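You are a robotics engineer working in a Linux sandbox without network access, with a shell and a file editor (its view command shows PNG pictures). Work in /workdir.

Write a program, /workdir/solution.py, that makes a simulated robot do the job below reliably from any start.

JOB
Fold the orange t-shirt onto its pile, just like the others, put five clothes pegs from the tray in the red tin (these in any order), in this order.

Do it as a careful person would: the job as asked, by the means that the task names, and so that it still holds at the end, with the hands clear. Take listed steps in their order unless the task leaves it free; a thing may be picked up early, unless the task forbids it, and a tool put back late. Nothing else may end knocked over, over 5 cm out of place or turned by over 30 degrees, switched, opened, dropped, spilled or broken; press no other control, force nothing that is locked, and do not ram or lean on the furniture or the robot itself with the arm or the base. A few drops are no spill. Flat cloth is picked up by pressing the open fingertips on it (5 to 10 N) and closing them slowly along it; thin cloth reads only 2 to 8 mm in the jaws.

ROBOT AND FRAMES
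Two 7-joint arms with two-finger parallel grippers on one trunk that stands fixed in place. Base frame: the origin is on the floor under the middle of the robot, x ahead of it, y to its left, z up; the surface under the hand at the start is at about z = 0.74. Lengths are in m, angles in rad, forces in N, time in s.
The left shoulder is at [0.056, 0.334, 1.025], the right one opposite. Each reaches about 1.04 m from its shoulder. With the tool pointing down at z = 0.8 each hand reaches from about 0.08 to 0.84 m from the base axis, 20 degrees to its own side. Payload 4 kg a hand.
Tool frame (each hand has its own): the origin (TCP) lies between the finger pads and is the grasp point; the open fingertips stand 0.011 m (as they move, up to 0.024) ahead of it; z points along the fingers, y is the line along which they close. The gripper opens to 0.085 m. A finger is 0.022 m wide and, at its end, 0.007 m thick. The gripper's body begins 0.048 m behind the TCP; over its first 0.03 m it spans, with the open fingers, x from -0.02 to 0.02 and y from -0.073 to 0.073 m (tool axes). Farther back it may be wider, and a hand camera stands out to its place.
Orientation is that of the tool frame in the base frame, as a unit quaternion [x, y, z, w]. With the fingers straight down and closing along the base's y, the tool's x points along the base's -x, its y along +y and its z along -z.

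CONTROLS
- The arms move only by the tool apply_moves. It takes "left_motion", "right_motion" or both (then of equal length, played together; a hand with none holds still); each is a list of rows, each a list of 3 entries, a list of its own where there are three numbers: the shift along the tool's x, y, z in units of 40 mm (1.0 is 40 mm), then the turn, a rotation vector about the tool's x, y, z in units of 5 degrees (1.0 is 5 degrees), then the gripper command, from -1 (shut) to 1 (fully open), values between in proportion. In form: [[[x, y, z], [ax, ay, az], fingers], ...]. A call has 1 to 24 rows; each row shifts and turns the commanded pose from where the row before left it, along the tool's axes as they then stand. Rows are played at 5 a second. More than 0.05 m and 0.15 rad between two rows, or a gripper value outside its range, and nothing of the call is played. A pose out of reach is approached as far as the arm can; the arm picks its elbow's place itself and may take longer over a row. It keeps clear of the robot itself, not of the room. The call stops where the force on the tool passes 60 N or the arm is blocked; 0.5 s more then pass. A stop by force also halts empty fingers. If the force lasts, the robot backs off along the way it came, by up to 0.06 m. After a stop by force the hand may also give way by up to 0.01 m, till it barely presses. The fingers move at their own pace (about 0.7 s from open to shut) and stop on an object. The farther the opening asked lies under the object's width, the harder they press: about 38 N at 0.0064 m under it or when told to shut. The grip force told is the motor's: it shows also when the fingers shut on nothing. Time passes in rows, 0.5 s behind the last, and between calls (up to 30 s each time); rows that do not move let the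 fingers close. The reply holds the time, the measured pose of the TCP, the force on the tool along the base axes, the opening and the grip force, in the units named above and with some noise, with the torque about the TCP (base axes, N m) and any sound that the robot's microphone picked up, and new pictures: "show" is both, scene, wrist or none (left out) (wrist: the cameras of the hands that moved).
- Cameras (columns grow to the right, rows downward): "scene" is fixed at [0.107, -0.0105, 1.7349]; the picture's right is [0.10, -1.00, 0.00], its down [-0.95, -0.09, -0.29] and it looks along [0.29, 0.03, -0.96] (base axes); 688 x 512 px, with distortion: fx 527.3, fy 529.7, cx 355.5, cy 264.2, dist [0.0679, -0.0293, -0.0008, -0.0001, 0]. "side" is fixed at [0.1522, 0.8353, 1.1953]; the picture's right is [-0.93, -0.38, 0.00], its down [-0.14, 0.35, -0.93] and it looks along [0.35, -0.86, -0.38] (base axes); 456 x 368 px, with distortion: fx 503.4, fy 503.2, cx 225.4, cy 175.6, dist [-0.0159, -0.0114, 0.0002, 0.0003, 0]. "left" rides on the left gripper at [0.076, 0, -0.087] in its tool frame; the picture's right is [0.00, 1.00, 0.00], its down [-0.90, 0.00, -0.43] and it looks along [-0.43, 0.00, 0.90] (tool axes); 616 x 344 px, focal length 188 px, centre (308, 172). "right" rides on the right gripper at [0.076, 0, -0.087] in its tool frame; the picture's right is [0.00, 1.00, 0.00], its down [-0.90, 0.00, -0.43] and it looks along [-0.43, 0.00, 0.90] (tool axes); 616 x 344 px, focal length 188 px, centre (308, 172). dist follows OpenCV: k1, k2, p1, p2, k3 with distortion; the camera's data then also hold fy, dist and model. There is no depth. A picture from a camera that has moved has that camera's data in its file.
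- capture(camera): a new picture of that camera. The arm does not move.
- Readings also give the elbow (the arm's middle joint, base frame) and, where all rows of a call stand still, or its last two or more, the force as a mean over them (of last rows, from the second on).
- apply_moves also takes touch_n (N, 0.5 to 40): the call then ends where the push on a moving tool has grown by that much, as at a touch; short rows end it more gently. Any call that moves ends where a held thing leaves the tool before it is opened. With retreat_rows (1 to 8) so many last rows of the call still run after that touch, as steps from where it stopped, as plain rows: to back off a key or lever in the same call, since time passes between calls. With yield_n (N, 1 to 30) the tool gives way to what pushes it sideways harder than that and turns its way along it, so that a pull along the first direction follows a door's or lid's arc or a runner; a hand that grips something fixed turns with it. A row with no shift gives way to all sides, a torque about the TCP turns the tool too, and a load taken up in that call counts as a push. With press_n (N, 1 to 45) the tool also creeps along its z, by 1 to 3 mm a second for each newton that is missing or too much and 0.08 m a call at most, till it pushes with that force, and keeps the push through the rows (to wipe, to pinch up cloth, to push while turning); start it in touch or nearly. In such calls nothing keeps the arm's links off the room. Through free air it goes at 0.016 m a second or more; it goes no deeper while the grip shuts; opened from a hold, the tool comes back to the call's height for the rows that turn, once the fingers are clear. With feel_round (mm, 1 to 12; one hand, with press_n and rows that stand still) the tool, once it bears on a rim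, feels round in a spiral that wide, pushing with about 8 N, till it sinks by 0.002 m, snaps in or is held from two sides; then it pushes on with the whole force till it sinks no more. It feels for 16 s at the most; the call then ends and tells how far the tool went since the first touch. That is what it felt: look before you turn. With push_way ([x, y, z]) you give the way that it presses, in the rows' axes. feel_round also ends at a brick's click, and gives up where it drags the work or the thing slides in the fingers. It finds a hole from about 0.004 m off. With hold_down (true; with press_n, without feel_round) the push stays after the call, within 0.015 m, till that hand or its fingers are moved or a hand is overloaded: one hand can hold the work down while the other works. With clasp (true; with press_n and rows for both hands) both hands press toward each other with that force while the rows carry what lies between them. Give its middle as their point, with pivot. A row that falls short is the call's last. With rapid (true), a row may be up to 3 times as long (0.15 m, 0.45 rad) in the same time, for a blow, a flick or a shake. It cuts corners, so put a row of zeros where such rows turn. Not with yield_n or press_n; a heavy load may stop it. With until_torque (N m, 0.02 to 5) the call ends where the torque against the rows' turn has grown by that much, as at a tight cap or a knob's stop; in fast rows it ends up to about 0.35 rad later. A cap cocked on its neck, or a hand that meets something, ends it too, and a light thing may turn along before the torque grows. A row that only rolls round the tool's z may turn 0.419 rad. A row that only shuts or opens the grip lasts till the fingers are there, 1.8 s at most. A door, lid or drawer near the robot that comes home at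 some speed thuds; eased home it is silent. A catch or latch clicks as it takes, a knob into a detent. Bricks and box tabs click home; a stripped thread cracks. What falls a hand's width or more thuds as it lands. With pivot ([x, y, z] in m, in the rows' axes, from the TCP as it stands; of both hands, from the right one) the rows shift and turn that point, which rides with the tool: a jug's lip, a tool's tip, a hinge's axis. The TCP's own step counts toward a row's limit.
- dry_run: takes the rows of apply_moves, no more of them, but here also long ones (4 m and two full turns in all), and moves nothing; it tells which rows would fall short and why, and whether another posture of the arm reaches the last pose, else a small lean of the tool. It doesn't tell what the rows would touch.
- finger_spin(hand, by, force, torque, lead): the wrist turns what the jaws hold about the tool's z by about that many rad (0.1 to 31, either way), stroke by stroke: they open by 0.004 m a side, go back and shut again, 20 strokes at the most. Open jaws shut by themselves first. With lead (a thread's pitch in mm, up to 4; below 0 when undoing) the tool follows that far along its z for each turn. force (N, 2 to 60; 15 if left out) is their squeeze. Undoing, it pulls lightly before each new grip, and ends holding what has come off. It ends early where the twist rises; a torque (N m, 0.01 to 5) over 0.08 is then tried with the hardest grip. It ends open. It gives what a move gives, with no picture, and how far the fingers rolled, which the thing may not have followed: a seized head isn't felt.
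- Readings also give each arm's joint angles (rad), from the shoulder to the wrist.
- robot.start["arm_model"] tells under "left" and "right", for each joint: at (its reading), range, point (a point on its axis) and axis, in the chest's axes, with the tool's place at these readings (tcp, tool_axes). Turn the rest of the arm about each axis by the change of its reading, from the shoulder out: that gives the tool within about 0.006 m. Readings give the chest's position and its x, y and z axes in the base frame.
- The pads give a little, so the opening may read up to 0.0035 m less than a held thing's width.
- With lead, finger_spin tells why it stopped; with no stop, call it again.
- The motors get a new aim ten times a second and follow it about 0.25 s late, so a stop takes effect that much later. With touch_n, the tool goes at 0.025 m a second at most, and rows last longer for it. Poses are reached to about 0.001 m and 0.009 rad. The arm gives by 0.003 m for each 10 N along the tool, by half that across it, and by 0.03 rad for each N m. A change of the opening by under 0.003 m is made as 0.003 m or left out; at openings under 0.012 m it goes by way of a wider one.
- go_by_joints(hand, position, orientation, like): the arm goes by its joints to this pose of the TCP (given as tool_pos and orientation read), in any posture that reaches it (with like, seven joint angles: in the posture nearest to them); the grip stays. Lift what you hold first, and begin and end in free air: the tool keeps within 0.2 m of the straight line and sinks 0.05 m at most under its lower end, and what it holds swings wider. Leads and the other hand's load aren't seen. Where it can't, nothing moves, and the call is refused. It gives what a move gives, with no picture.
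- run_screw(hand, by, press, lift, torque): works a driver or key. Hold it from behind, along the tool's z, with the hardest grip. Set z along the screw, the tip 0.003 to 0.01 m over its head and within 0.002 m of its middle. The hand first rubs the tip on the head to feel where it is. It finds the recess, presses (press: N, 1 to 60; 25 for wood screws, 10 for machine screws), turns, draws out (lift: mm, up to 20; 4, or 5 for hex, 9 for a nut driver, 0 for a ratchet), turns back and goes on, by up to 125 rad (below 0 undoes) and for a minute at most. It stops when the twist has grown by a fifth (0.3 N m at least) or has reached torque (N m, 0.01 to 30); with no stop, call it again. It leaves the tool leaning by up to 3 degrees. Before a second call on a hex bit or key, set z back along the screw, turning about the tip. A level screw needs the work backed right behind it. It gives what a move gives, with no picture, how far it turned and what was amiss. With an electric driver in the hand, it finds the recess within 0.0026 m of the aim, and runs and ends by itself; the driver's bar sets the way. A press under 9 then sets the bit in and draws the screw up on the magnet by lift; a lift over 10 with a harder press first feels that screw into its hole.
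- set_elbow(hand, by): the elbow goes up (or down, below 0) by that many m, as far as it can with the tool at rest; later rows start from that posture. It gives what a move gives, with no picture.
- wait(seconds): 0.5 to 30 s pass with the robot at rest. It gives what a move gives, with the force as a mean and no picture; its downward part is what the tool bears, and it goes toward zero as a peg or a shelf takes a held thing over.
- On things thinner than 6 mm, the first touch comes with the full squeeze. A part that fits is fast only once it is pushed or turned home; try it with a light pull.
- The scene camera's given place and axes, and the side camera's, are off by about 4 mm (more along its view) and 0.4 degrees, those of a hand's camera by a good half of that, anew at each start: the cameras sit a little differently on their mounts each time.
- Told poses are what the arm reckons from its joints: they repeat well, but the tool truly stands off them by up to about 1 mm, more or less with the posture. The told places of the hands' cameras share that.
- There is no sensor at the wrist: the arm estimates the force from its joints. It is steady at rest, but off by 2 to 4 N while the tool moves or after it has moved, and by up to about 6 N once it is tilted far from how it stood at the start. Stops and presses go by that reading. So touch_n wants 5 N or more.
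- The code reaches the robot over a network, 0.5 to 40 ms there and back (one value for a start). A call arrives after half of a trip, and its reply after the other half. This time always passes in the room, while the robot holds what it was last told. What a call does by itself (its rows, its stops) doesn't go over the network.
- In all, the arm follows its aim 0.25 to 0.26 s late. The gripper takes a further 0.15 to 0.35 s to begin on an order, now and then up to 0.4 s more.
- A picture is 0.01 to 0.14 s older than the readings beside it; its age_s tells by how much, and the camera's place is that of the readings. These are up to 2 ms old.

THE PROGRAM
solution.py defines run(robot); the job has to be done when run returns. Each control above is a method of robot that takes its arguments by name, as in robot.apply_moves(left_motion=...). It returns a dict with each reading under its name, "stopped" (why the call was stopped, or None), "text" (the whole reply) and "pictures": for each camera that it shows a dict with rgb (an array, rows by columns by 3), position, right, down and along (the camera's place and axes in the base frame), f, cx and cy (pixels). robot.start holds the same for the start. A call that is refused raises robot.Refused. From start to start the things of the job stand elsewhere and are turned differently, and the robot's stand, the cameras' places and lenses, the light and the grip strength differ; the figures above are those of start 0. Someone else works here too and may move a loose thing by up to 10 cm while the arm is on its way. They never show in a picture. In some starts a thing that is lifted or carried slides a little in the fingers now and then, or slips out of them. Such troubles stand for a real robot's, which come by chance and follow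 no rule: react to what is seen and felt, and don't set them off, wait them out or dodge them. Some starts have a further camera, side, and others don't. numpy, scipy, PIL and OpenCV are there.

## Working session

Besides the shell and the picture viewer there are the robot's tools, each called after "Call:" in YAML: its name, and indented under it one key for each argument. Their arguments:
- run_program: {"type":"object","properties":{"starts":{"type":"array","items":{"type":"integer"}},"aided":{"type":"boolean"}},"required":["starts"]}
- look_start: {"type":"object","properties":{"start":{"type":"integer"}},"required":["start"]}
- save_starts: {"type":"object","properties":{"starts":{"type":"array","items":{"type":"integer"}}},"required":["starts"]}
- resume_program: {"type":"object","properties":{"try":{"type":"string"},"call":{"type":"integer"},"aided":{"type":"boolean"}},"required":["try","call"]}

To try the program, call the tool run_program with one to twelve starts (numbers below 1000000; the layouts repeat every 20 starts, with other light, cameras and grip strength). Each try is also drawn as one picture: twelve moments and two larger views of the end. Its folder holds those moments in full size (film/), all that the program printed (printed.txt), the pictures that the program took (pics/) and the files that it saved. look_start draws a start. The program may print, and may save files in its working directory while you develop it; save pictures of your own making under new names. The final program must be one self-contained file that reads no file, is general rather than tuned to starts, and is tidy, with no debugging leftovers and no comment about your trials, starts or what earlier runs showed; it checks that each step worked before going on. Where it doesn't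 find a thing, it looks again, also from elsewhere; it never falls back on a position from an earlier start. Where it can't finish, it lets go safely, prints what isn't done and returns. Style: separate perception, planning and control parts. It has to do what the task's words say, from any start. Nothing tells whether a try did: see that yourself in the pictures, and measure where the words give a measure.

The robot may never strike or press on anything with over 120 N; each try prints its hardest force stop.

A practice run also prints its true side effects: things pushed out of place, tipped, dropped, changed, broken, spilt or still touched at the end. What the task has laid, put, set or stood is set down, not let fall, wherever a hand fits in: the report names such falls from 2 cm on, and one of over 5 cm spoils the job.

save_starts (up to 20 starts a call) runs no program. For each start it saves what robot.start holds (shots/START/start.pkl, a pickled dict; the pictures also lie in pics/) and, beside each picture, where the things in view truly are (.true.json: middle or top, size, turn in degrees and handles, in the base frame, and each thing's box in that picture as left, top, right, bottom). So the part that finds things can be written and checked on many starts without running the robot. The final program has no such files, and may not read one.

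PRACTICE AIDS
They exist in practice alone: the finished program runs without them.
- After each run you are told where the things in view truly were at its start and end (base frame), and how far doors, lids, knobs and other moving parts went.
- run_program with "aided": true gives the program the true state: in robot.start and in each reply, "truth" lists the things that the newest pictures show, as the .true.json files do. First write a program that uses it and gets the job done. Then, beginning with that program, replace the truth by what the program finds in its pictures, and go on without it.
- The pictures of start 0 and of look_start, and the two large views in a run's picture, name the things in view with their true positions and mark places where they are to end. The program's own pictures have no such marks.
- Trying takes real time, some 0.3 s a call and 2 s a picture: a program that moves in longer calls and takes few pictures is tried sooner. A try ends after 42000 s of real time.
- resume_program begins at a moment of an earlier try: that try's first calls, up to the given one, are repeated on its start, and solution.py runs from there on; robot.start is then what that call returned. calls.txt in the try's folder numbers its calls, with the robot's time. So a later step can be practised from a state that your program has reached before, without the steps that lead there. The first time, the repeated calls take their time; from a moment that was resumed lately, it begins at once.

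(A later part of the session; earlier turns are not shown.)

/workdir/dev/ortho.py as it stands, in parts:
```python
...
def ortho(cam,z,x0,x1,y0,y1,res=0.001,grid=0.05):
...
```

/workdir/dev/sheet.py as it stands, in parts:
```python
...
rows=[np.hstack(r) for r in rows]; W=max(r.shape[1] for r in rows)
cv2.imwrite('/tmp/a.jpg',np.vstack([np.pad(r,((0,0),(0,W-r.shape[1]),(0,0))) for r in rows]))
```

```bash
cd /workdir && for s in 0 2 5 9 11 12; do echo == $s; cut -c1-230 runs/006_start$s/log.txt; done
```

```text
== 0
{'w': 0.04, 'a': 0.046, 'mode': 'press', 'n': 8}
joints   t=8.0 real=29 | r tip=[0.5501, -0.3001, 1.0501] F=[1.6, 1.5, -2.4] w=0.0852 g=0
joints   t=13.4 real=44 | l tip=[0.4504, 0.1498, 1.0002] F=[0.5, 2.1, 1.4] w=0.0852 g=0
over     t=17.7 real=72 | l tip=[0.2593, 0.0333, 0.7516] F=[0.0, 0.4, 1.0] w=0.0404 g=0 | r tip=[0.76, 0.1426, 0.757] F=[0.3, -1.0, -1.2] w=0.0404 g=0
touch    t=19.0 real=133 | l tip=[0.2594, 0.0331, 0.7407] F=[-1.1, 1.1, 5.0] w=0.0404 g=0
     ! stopped in row 1 (left hand): the force on the tool changed by as much as was asked; the commanded pose now lies on the row's line, as far along as the tool got
touch    t=20.5 real=227 | r tip=[0.7593, 0.1433, 0.7448] F=[1.2, -1.1, 0.3] w=0.0404 g=0
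     ! stopped in row 1 (right hand): the force on the tool changed by as much as was asked; the commanded pose now lies on the row's line, as far along as the tool got
pinch    t=23.2 real=396 | l tip=[0.2792, 0.0323, 0.7423] F=[-1.4, 0.1, 8.5] w=0.0036 g=38
pinch    t=25.9 real=596 | r tip=[0.7666, 0.1285, 0.7459] F=[-1.9, 2.8, 7.0] w=0.0040 g=5
   truth [[0.233, -0.446, 0.742], [0.267, 0.047, 0.741], [0.786, 0.14, 0.756], [0.783, -0.56, 0.741]] [0.912, -0.197, 0.742] 0.757
up       t=28.5 real=701 | l tip=[0.2796, -0.0641, 0.8086] F=[-0.6, -0.4, 0.4] w=0.0036 g=38 | r tip=[0.7643, -0.0671, 0.8579] F=[0.2, -1.9, -2.7] w=0.0040 g=4
   truth [[0.233, -0.447, 0.742], [0.272, -0.05, 0.795], [0.785, -0.057, 0.868], [0.783, -0.56, 0.741]] [0.912, -0.197, 0.742] 0.868
down     t=31.2 real=793 | l tip=[0.2793, -0.1649, 0.7604] F=[0.3, -0.9, 2.0] w=0.0036 g=38 | r tip=[0.7651, -0.2562, 0.7614] F=[0.2, 0.4, -2.3] w=0.0040 g=4
   truth [[0.233, -0.447, 0.742], [0.266, -0.149, 0.756], [0.785, -0.245, 0.771], [0.783, -0.56, 0.741]] [0.912, -0.198, 0.742] 0.773
free     t=33.4 real=844 | l tip=[0.2794, -0.1643, 0.8607] F=[-0.5, 0.0, 1.9] w=0.0304 g=0 | r tip=[0.7645, -0.2571, 0.8614] F=[0.0, -0.6, -2.5] w=0.0300 g=0
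look     t=36.5 real=856 | l tip=[0.3497, 0.0995, 1.0497] F=[-1.9, 0.9, 1.8] w=0.0852 g=0 | r tip=[0.6196, -0.2492, 1.0995] F=[-0.5, -0.7, -1.6] w=0.0852 g=0
   truth [[0.233, -0.447, 0.742], [0.262, -0.153, 0.755], [0.785, -0.249, 0.774], [0.783, -0.56, 0.741]] [0.912, -0.197, 0.742] 0.782
wait     t=38.1 real=864 | l tip=[0.3497, 0.0995, 1.0497] F=[-1.9, 1.0, 1.9] w=0.0852 g=0 | r tip=[0.6196, -0.2492, 1.0994] F=[-0.5, -0.6, -1.4] w=0.0852 g=0
wait     t=39.6 real=868 | l tip=[0.3497, 0.0995, 1.0497] F=[-1.9, 1.0, 1.9] w=0.0852 g=0 | r tip=[0.6196, -0.2492, 1.0994] F=[-0.5, -0.7, -1.5] w=0.0852 g=0
== 2
{'w': 0.025, 'a': 0.032, 'mode': 'press', 'n': 6}
joints   t=8.1 real=25 | r tip=[0.5503, -0.3004, 1.0499] F=[0.2, -0.3, 0.8] w=0.0852 g=0
joints   t=12.7 real=40 | l tip=[0.4498, 0.1497, 0.9995] F=[-0.2, 0.3, 0.7] w=0.0852 g=0
over     t=16.7 real=64 | l tip=[0.2518, 0.0338, 0.7543] F=[0.1, -0.8, 1.7] w=0.0256 g=0 | r tip=[0.759, 0.1521, 0.7598] F=[1.0, 0.7, 0.4] w=0.0248 g=0
touch    t=18.1 real=126 | l tip=[0.252, 0.0338, 0.7426] F=[-0.6, 0.1, 3.5] w=0.0256 g=0
     ! stopped in row 1 (left hand): the force on the tool changed by as much as was asked; the commanded pose now lies on the row's line, as far along as the tool got
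touch    t=19.5 real=224 | r tip=[0.7595, 0.1521, 0.7467] F=[-0.1, 0.2, 1.9] w=0.0248 g=0
     ! stopped in row 1 (right hand): the force on the tool changed by as much as was asked; the commanded pose now lies on the row's line, as far along as the tool got
pinch    t=21.9 real=351 | l tip=[0.264, 0.033, 0.7422] F=[-1.9, -0.3, 7.0] w=0.0016 g=40
pinch    t=24.2 real=545 | r tip=[0.7638, 0.1426, 0.7465] F=[-0.7, 1.2, 5.9] w=0.0019 g=8
   truth [[0.233, -0.448, 0.742], [0.253, 0.045, 0.741], [0.781, 0.152, 0.748], [0.784, -0.56, 0.741]] [0.911, -0.197, 0.742] 0.756
up       t=26.8 real=663 | l tip=[0.2657, -0.0645, 0.8086] F=[-0.5, 0.0, 1.2] w=0.0016 g=40 | r tip=[0.7646, -0.0669, 0.87] F=[0.2, -0.4, -0.1] w=0.0019 g=8
   truth [[0.233, -0.448, 0.742], [0.25, -0.076, 0.792], [0.768, -0.055, 0.85], [0.784, -0.56, 0.741]] [0.911, -0.197, 0.742] 0.869
down     t=29.5 real=749 | l tip=[0.2656, -0.1644, 0.7614] F=[-0.2, -0.7, 0.6] w=0.0016 g=39 | r tip=[0.7648, -0.2699, 0.7609] F=[-0.3, -0.2, 1.3] w=0.0019 g=7
   truth [[0.233, -0.448, 0.742], [0.251, -0.167, 0.756], [0.77, -0.254, 0.764], [0.784, -0.56, 0.741]] [0.911, -0.197, 0.742] 0.792
free     t=32.5 real=804 | l tip=[0.2657, -0.1639, 0.8603] F=[-0.9, -1.9, -0.6] w=0.0304 g=0 | r tip=[0.7659, -0.2698, 0.8607] F=[0.4, -0.3, 0.3] w=0.0300 g=0
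look     t=35.0 real=810 | l tip=[0.3498, 0.0999, 1.051] F=[-0.5, -0.6, -1.1] w=0.0852 g=0 | r tip=[0.6198, -0.2512, 1.1011] F=[-0.8, 0.4, 0.3] w=0.0848 g=0
   truth [[0.233, -0.448, 0.742], [0.25, -0.169, 0.751], [0.766, -0.25, 0.77], [0.784, -0.56, 0.741]] [0.911, -0.197, 0.742] 0.777
wait     t=36.6 real=817 | l tip=[0.3497, 0.0996, 1.0505] F=[-0.4, -0.6, -1.2] w=0.0852 g=0 | r tip=[0.62, -0.2513, 1.1002] F=[-0.8, 0.6, 0.3] w=0.0848 g=0
wait     t=38.2 real=821 | l tip=[0.3497, 0.0997, 1.0505] F=[-0.6, -0.6, -1.2] w=0.0852 g=0 | r tip=[0.62, -0.2514, 1.1003] F=[-0.9, 0.5, 0.4] w=0.0848 g=0
== 5
{'w': 0.05, 'a': 0.035, 'mode': 'press', 'n': 10}
joints   t=8.3 real=23 | r tip=[0.5498, -0.2998, 1.0502] F=[0.1, -0.3, 0.4] w=0.0853 g=0
joints   t=13.7 real=41 | l tip=[0.4499, 0.1498, 1.0] F=[0.6, -0.3, 0.2] w=0.0853 g=0
over     t=17.9 real=59 | l tip=[0.2419, 0.0339, 0.751] F=[-0.3, -0.6, 0.8] w=0.0504 g=0 | r tip=[0.7578, 0.1588, 0.7563] F=[-0.5, -1.2, 1.0] w=0.0504 g=0
touch    t=19.3 real=109 | l tip=[0.2424, 0.0328, 0.739] F=[-2.3, -0.6, 3.1] w=0.0504 g=0
     ! stopped in row 1 (left hand): the force on the tool changed by as much as was asked; the commanded pose now lies on the row's line, as far along as the tool got
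touch    t=20.9 real=210 | r tip=[0.7567, 0.1595, 0.7417] F=[0.7, -1.8, 1.8] w=0.0504 g=0
     ! stopped in row 1 (right hand): the force on the tool changed by as much as was asked; the commanded pose now lies on the row's line, as far along as the tool got
pinch    t=24.1 real=405 | l tip=[0.2664, 0.0323, 0.742] F=[-4.0, 1.0, 6.5] w=0.0047 g=5
pinch    t=27.2 real=618 | r tip=[0.765, 0.1383, 0.7446] F=[-1.3, 0.4, 6.3] w=0.0039 g=23
   truth [[0.233, -0.449, 0.742], [0.265, 0.046, 0.743], [0.785, 0.152, 0.753], [0.783, -0.561, 0.741]] [0.912, -0.199, 0.742] 0.757
up       t=30.6 real=749 | l tip=[0.2688, -0.064, 0.809] F=[-0.8, 1.2, 0.9] w=0.0047 g=5 | r tip=[0.7633, -0.0658, 0.8672] F=[0.0, -1.4, -0.4] w=0.0039 g=23
   truth [[0.233, -0.449, 0.742], [0.268, -0.05, 0.81], [0.785, -0.053, 0.875], [0.783, -0.561, 0.741]] [0.912, -0.199, 0.742] 0.878
down     t=33.4 real=837 | l tip=[0.2676, -0.1641, 0.7594] F=[-1.6, 0.8, 1.0] w=0.0047 g=5 | r tip=[0.7639, -0.2663, 0.7601] F=[0.4, -1.3, -1.4] w=0.0039 g=23
   truth [[0.233, -0.449, 0.742], [0.267, -0.15, 0.761], [0.787, -0.255, 0.766], [0.783, -0.561, 0.741]] [0.912, -0.199, 0.742] 0.776
free     t=36.4 real=902 | l tip=[0.2679, -0.1641, 0.8599] F=[-1.8, 0.2, 1.5] w=0.0296 g=0 | r tip=[0.7647, -0.2664, 0.8591] F=[0.1, -0.8, -0.5] w=0.0299 g=0
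look     t=38.9 real=908 | l tip=[0.3499, 0.1006, 1.0495] F=[-1.3, -0.2, -0.4] w=0.0853 g=0 | r tip=[0.6192, -0.2499, 1.1004] F=[0.3, -1.3, -1.0] w=0.0848 g=0
   truth [[0.233, -0.449, 0.742], [0.261, -0.152, 0.76], [0.788, -0.27, 0.767], [0.783, -0.561, 0.741]] [0.912, -0.199, 0.742] 0.774
wait     t=40.5 real=915 | l tip=[0.3498, 0.1002, 1.0491] F=[-1.3, -0.3, -0.3] w=0.0853 g=0 | r tip=[0.6195, -0.2499, 1.0999] F=[0.3, -1.3, -1.0] w=0.0848 g=0
wait     t=42.1 real=919 | l tip=[0.3498, 0.1001, 1.0491] F=[-1.4, -0.6, -0.4] w=0.0853 g=0 | r tip=[0.6195, -0.2499, 1.1] F=[0.3, -1.3, -1.1] w=0.0848 g=0
== 9
{'w': 0.04, 'a': 0.046, 'mode': 'pos', 'n': 8}
joints   t=8.3 real=23 | r tip=[0.5504, -0.2998, 1.0499] F=[-2.1, -1.6, 1.7] w=0.0852 g=0
joints   t=13.9 real=39 | l tip=[0.4503, 0.1498, 1.0] F=[-0.5, -1.1, -0.8] w=0.0852 g=0
over     t=18.1 real=69 | l tip=[0.2596, 0.0332, 0.751] F=[-0.6, -1.3, -0.5] w=0.0400 g=0 | r tip=[0.7567, 0.1433, 0.7565] F=[-0.7, -1.9, 0.8] w=0.0400 g=0
touch    t=19.4 real=133 | l tip=[0.2593, 0.0332, 0.7412] F=[-0.8, -0.1, 1.7] w=0.0400 g=0
     ! stopped in row 1 (left hand): the force on the tool changed by as much as was asked; the commanded pose now lies on the row's line, as far along as the tool got
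touch    t=21.0 real=239 | r tip=[0.7577, 0.1443, 0.7456] F=[-1.8, -2.0, 1.6] w=0.0400 g=0
     ! stopped in row 1 (right hand): the force on the tool changed by as much as was asked; the commanded pose now lies on the row's line, as far along as the tool got
pinch    t=23.3 real=400 | l tip=[0.2792, 0.0327, 0.743] F=[-1.1, -2.5, 1.1] w=0.0048 g=12 | r tip=[0.7641, 0.1256, 0.7469] F=[-2.2, -1.2, 4.5] w=0.0028 g=40
   truth [[0.233, -0.448, 0.742], [0.266, 0.047, 0.742], [0.785, 0.14, 0.756], [0.783, -0.561, 0.741]] [0.911, -0.198, 0.742] 0.758
up       t=26.0 real=582 | l tip=[0.279, -0.0649, 0.8103] F=[1.2, -0.5, -0.4] w=0.0048 g=12 | r tip=[0.7645, -0.0651, 0.8665] F=[-2.1, -3.2, 1.7] w=0.0028 g=40
   truth [[0.233, -0.448, 0.742], [0.27, -0.052, 0.797], [0.79, -0.052, 0.872], [0.783, -0.561, 0.741]] [0.911, -0.198, 0.742] 0.875
down     t=28.7 real=695 | l tip=[0.2796, -0.1635, 0.7605] F=[0.2, -0.8, -1.2] w=0.0048 g=12 | r tip=[0.7655, -0.2556, 0.7596] F=[-1.6, -1.9, 1.7] w=0.0028 g=40
   truth [[0.233, -0.448, 0.742], [0.273, -0.15, 0.749], [0.786, -0.244, 0.77], [0.783, -0.561, 0.741]] [0.911, -0.198, 0.742] 0.773
free     t=31.3 real=793 | l tip=[0.279, -0.1634, 0.8617] F=[0.1, -0.4, -1.4] w=0.0296 g=0 | r tip=[0.7655, -0.255, 0.8596] F=[-1.4, -1.6, 1.2] w=0.0300 g=0
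look     t=33.7 real=810 | l tip=[0.3501, 0.1, 1.0496] F=[-0.4, -1.7, 0.0] w=0.0852 g=0 | r tip=[0.6204, -0.2502, 1.1004] F=[-0.7, -2.0, 1.1] w=0.0852 g=0
   truth [[0.233, -0.448, 0.742], [0.268, -0.154, 0.765], [0.783, -0.253, 0.781], [0.783, -0.561, 0.741]] [0.911, -0.198, 0.742] 0.787
wait     t=35.4 real=818 | l tip=[0.35, 0.0995, 1.0492] F=[0.0, -1.6, -0.1] w=0.0852 g=0 | r tip=[0.6204, -0.2504, 1.1001] F=[-0.7, -2.0, 1.0] w=0.0852 g=0
wait     t=36.9 real=821 | l tip=[0.35, 0.0995, 1.0492] F=[0.0, -1.6, 0.0] w=0.0852 g=0 | r tip=[0.6204, -0.2504, 1.1001] F=[-0.7, -2.0, 0.8] w=0.0852 g=0
== 11
{'w': 0.04, 'a': 0.028, 'mode': 'both', 'n': 8}
joints   t=8.1 real=23 | r tip=[0.5496, -0.2999, 1.05] F=[-1.2, -0.3, 1.5] w=0.0852 g=0
joints   t=12.9 real=38 | l tip=[0.45, 0.1499, 1.0004] F=[0.6, 0.9, -1.5] w=0.0852 g=0
over     t=17.2 real=53 | l tip=[0.2417, 0.0327, 0.7512] F=[0.0, 0.3, 0.4] w=0.0399 g=0 | r tip=[0.759, 0.1616, 0.7574] F=[-0.1, 0.3, 1.6] w=0.0405 g=0
touch    t=18.5 real=115 | l tip=[0.2419, 0.0337, 0.7411] F=[-0.6, 0.3, 2.3] w=0.0399 g=0
     ! stopped in row 1 (left hand): the force on the tool changed by as much as was asked; the commanded pose now lies on the row's line, as far along as the tool got
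touch    t=20.1 real=220 | r tip=[0.7587, 0.1623, 0.7449] F=[-1.8, 0.0, 0.7] w=0.0405 g=0
     ! stopped in row 1 (right hand): the force on the tool changed by as much as was asked; the commanded pose now lies on the row's line, as far along as the tool got
pinch    t=22.8 real=406 | l tip=[0.2618, 0.0325, 0.7421] F=[-2.3, 0.3, 7.3] w=0.0024 g=38 | r tip=[0.768, 0.1469, 0.7463] F=[-1.2, 1.9, 7.2] w=0.0027 g=5
   truth [[0.234, -0.447, 0.742], [0.26, 0.044, 0.742], [0.783, 0.149, 0.741], [0.783, -0.559, 0.741]] [0.912, -0.196, 0.742] 0.758
up       t=25.7 real=599 | l tip=[0.2611, -0.0637, 0.8084] F=[0.3, 2.1, 0.1] w=0.0024 g=38 | r tip=[0.7652, -0.0672, 0.8728] F=[0.0, 0.5, 1.3] w=0.0027 g=4
   truth [[0.234, -0.447, 0.742], [0.26, -0.052, 0.808], [0.78, -0.064, 0.862], [0.783, -0.559, 0.741]] [0.912, -0.195, 0.742] 0.882
down     t=28.3 real=706 | l tip=[0.2609, -0.1647, 0.7599] F=[2.0, 0.0, 1.1] w=0.0024 g=38 | r tip=[0.764, -0.2723, 0.7592] F=[-0.1, -0.6, 1.8] w=0.0027 g=4
   truth [[0.234, -0.447, 0.742], [0.259, -0.153, 0.759], [0.766, -0.267, 0.755], [0.783, -0.559, 0.741]] [0.912, -0.195, 0.742] 0.795
free     t=31.2 real=784 | l tip=[0.2608, -0.1653, 0.8594] F=[-0.2, 0.2, 0.9] w=0.0304 g=0 | r tip=[0.7635, -0.2725, 0.8582] F=[-1.0, 0.6, 0.8] w=0.0296 g=0
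look     t=34.4 real=793 | l tip=[0.3516, 0.0985, 1.0502] F=[0.8, -0.1, 0.7] w=0.0848 g=0 | r tip=[0.6195, -0.2504, 1.0997] F=[-0.7, -1.0, 2.0] w=0.0848 g=0
   truth [[0.234, -0.447, 0.742], [0.256, -0.162, 0.764], [0.761, -0.262, 0.758], [0.783, -0.559, 0.741]] [0.912, -0.195, 0.742] 0.79
wait     t=36.0 real=800 | l tip=[0.3513, 0.0987, 1.0513] F=[1.2, 0.4, 0.5] w=0.0848 g=0 | r tip=[0.6194, -0.2504, 1.0998] F=[-0.8, -0.8, 2.0] w=0.0848 g=0
wait     t=37.5 real=804 | l tip=[0.3514, 0.0987, 1.0513] F=[1.1, 0.3, 0.5] w=0.0848 g=0 | r tip=[0.6194, -0.2504, 1.0998] F=[-0.8, -0.7, 2.0] w=0.0848 g=0
== 12
{'w': 0.04, 'a': 0.028, 'mode': 'pos', 'n': 5}
joints   t=8.1 real=22 | r tip=[0.5502, -0.2999, 1.0497] F=[-0.5, -0.2, -2.7] w=0.0852 g=0
joints   t=19.6 real=53 | l tip=[0.4499, 0.1499, 1.0004] F=[-0.7, 1.2, -0.6] w=0.0852 g=0
over     t=23.9 real=74 | l tip=[0.2418, 0.0338, 0.7499] F=[-0.7, 0.1, -0.3] w=0.0400 g=0 | r tip=[0.7588, 0.1626, 0.7596] F=[-1.6, -0.3, -4.1] w=0.0404 g=0
touch    t=25.2 real=132 | l tip=[0.2424, 0.0336, 0.7404] F=[-0.6, 0.3, 2.0] w=0.0400 g=0
     ! stopped in row 1 (left hand): the force on the tool changed by as much as was asked; the commanded pose now lies on the row's line, as far along as the tool got
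touch    t=26.7 real=229 | r tip=[0.7584, 0.1623, 0.7452] F=[0.2, -0.7, -1.2] w=0.0404 g=0
     ! stopped in row 1 (right hand): the force on the tool changed by as much as was asked; the commanded pose now lies on the row's line, as far along as the tool got
pinch    t=28.4 real=328 | l tip=[0.2626, 0.0332, 0.7422] F=[-0.2, -0.2, 0.6] w=0.0028 g=17 | r tip=[0.7648, 0.1437, 0.7464] F=[-1.9, -1.9, -0.3] w=0.0016 g=19
   truth [[0.232, -0.448, 0.742], [0.262, 0.044, 0.742], [0.775, 0.149, 0.745], [0.783, -0.562, 0.741]] [0.913, -0.199, 0.742] 0.756
up       t=31.2 real=541 | l tip=[0.2609, -0.0652, 0.8107] F=[0.1, 0.0, -0.4] w=0.0028 g=17 | r tip=[0.7637, -0.0644, 0.8774] F=[-0.9, -0.6, -2.1] w=0.0016 g=19
   truth [[0.233, -0.448, 0.742], [0.26, -0.054, 0.81], [0.769, -0.06, 0.869], [0.783, -0.561, 0.741]] [0.911, -0.198, 0.742] 0.878
down     t=34.1 real=662 | l tip=[0.2612, -0.1637, 0.7601] F=[-0.9, 0.4, -0.6] w=0.0028 g=17 | r tip=[0.764, -0.2733, 0.759] F=[0.3, -0.4, -1.7] w=0.0016 g=20
   truth [[0.233, -0.448, 0.742], [0.261, -0.153, 0.759], [0.766, -0.265, 0.759], [0.783, -0.561, 0.741]] [0.911, -0.198, 0.742] 0.778
free     t=36.5 real=745 | l tip=[0.2618, -0.1634, 0.8605] F=[-1.3, 1.1, -1.0] w=0.0296 g=0 | r tip=[0.7636, -0.2734, 0.8594] F=[-0.7, -1.0, -2.6] w=0.0296 g=0
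look     t=39.0 real=752 | l tip=[0.349, 0.0997, 1.0494] F=[-1.0, 0.7, -0.4] w=0.0852 g=0 | r tip=[0.6199, -0.2503, 1.1009] F=[-0.2, -1.3, -0.7] w=0.0848 g=0
   truth [[0.233, -0.448, 0.742], [0.251, -0.169, 0.771], [0.763, -0.266, 0.761], [0.783, -0.561, 0.741]] [0.911, -0.198, 0.742] 0.776
wait     t=40.6 real=760 | l tip=[0.3491, 0.0997, 1.0494] F=[-1.0, 0.8, -0.7] w=0.0852 g=0 | r tip=[0.6202, -0.2505, 1.1004] F=[-0.2, -1.4, -0.8] w=0.0848 g=0
wait     t=42.2 real=764 | l tip=[0.3491, 0.0996, 1.0494] F=[-0.9, 0.7, -0.7] w=0.0852 g=0 | r tip=[0.6202, -0.2505, 1.1004] F=[-0.1, -1.3, -0.8] w=0.0848 g=0
```

View /workdir/runs/006_start0/film.png

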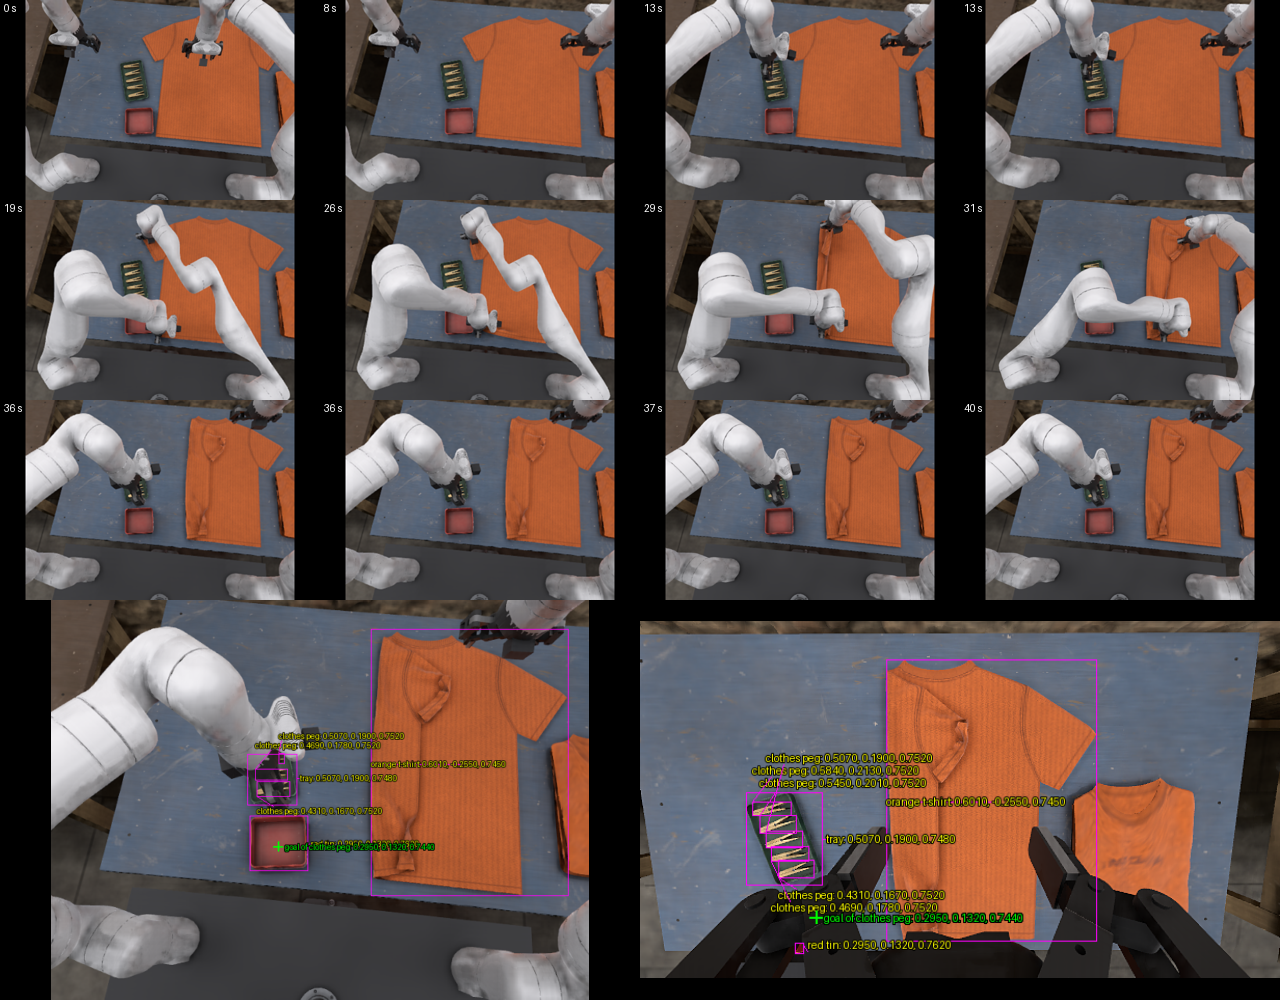

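```bash
cd /workdir && cat dev/ortho.py dev/sheet.py && cat > /tmp/v.py <<'E'
import sys,pickle,glob,cv2,numpy as np
sys.path.insert(0,'dev')
from ortho import ortho
out=[]
for s in [0,2,5,9,11,12]:
    d=pickle.load(open(glob.glob(f'runs/006_start{s}/snap_*_end.pkl')[0],'rb'))
    im=ortho(d['right'],.745,.18,.98,-.62,.0,.0016,False)
    im=cv2.putText(np.ascontiguousarray(im),str(s),(5,20),0,.7,(255,255,255),2)
    out.append(im)
a=np.vstack([np.hstack(out[:3]),np.hstack(out[3:])])
cv2.imwrite('/tmp/a.jpg',a[...,::-1]); print(a.shape)
E
python3 /tmp/v.py
```

```text
import numpy as np, cv2
def project(cam,P):
    d=P-np.asarray(cam['position'])
    z=d@np.asarray(cam['along']); x=d@np.asarray(cam['right'])/z; y=d@np.asarray(cam['down'])/z
    if cam.get('dist') is not None:
        k1,k2,p1,p2,k3=cam['dist']; r=x*x+y*y; g=1+k1*r+k2*r*r+k3*r**3
        x,y=x*g+2*p1*x*y+p2*(r+2*x*x), y*g+p1*(r+2*y*y)+2*p2*x*y
        z=np.where(r>1.2,-1,z)
    u=cam['f']*x+cam['cx']; v=cam.get('fy',cam['f'])*y+cam['cy']
    return np.where(z>0,u,-99),np.where(z>0,v,-99)
def ortho(cam,z,x0,x1,y0,y1,res=0.001,grid=0.05):
    xs=np.arange(x1,x0,-res); ys=np.arange(y1,y0,-res)
    X,Y=np.meshgrid(xs,ys,indexing='ij')
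    u,v=project(cam,np.stack([X,Y,X*0+z],-1))
    im=cv2.remap(np.ascontiguousarray(cam['rgb'][...,::-1]),(u-.5).astype('f4'),(v-.5).astype('f4'),cv2.INTER_CUBIC)
    if grid:
      for x in np.arange(np.ceil(x0/grid)*grid,x1,grid):
        for y in np.arange(np.ceil(y0/grid)*grid,y1,grid):
            cv2.circle(im,(int(round((y1-y)/res)),int(round((x1-x)/res))),1,(255,255,255),-1)
        cv2.putText(im,'%.2f'%x,(0,int((x1-x)/res)+4),0,.35,(0,255,255))
      for y in np.arange(np.ceil(y0/grid)*grid,y1,grid*2):
        cv2.putText(im,'%.2f'%y,(int((y1-y)/res)-16,10),0,.35,(0,255,255))
    return im
import sys,glob,pickle,cv2,numpy as np
sys.path.insert(0,'/workdir/dev')
from ortho import *
run=sorted(glob.glob('/workdir/runs/%s*'%sys.argv[1]))[-1]
H=int(sys.argv[2]) if len(sys.argv)>2 else 300
sel=sys.argv[3].split(',') if len(sys.argv)>3 and sys.argv[3]!='all' else None
cams=sys.argv[4].split(',') if len(sys.argv)>4 else None
ims=[]
for f in sorted(glob.glob(run+'/snap_*.pkl')):
    nm=f.split('snap_')[1][:-4]
    if sel and not any(s in nm for s in sel): continue
    for c,p in pickle.load(open(f,'rb')).items():
        if cams and c not in cams: continue
        im=np.ascontiguousarray(p['rgb'][...,::-1]); im=cv2.resize(im,(im.shape[1]*H//im.shape[0],H),interpolation=cv2.INTER_AREA)
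        cv2.putText(im,nm+' '+c,(4,14),0,.5,(0,255,255)); ims.append(im)
rows=[[]];W=1850
for im in ims:
    if sum(i.shape[1] for i in rows[-1])+im.shape[1]>W: rows.append([])
    rows[-1].append(im)
rows=[np.hstack(r) for r in rows]; W=max(r.shape[1] for r in rows)
cv2.imwrite('/tmp/a.jpg',np.vstack([np.pad(r,((0,0),(0,W-r.shape[1]),(0,0))) for r in rows]))
(1000, 1164, 3)
```

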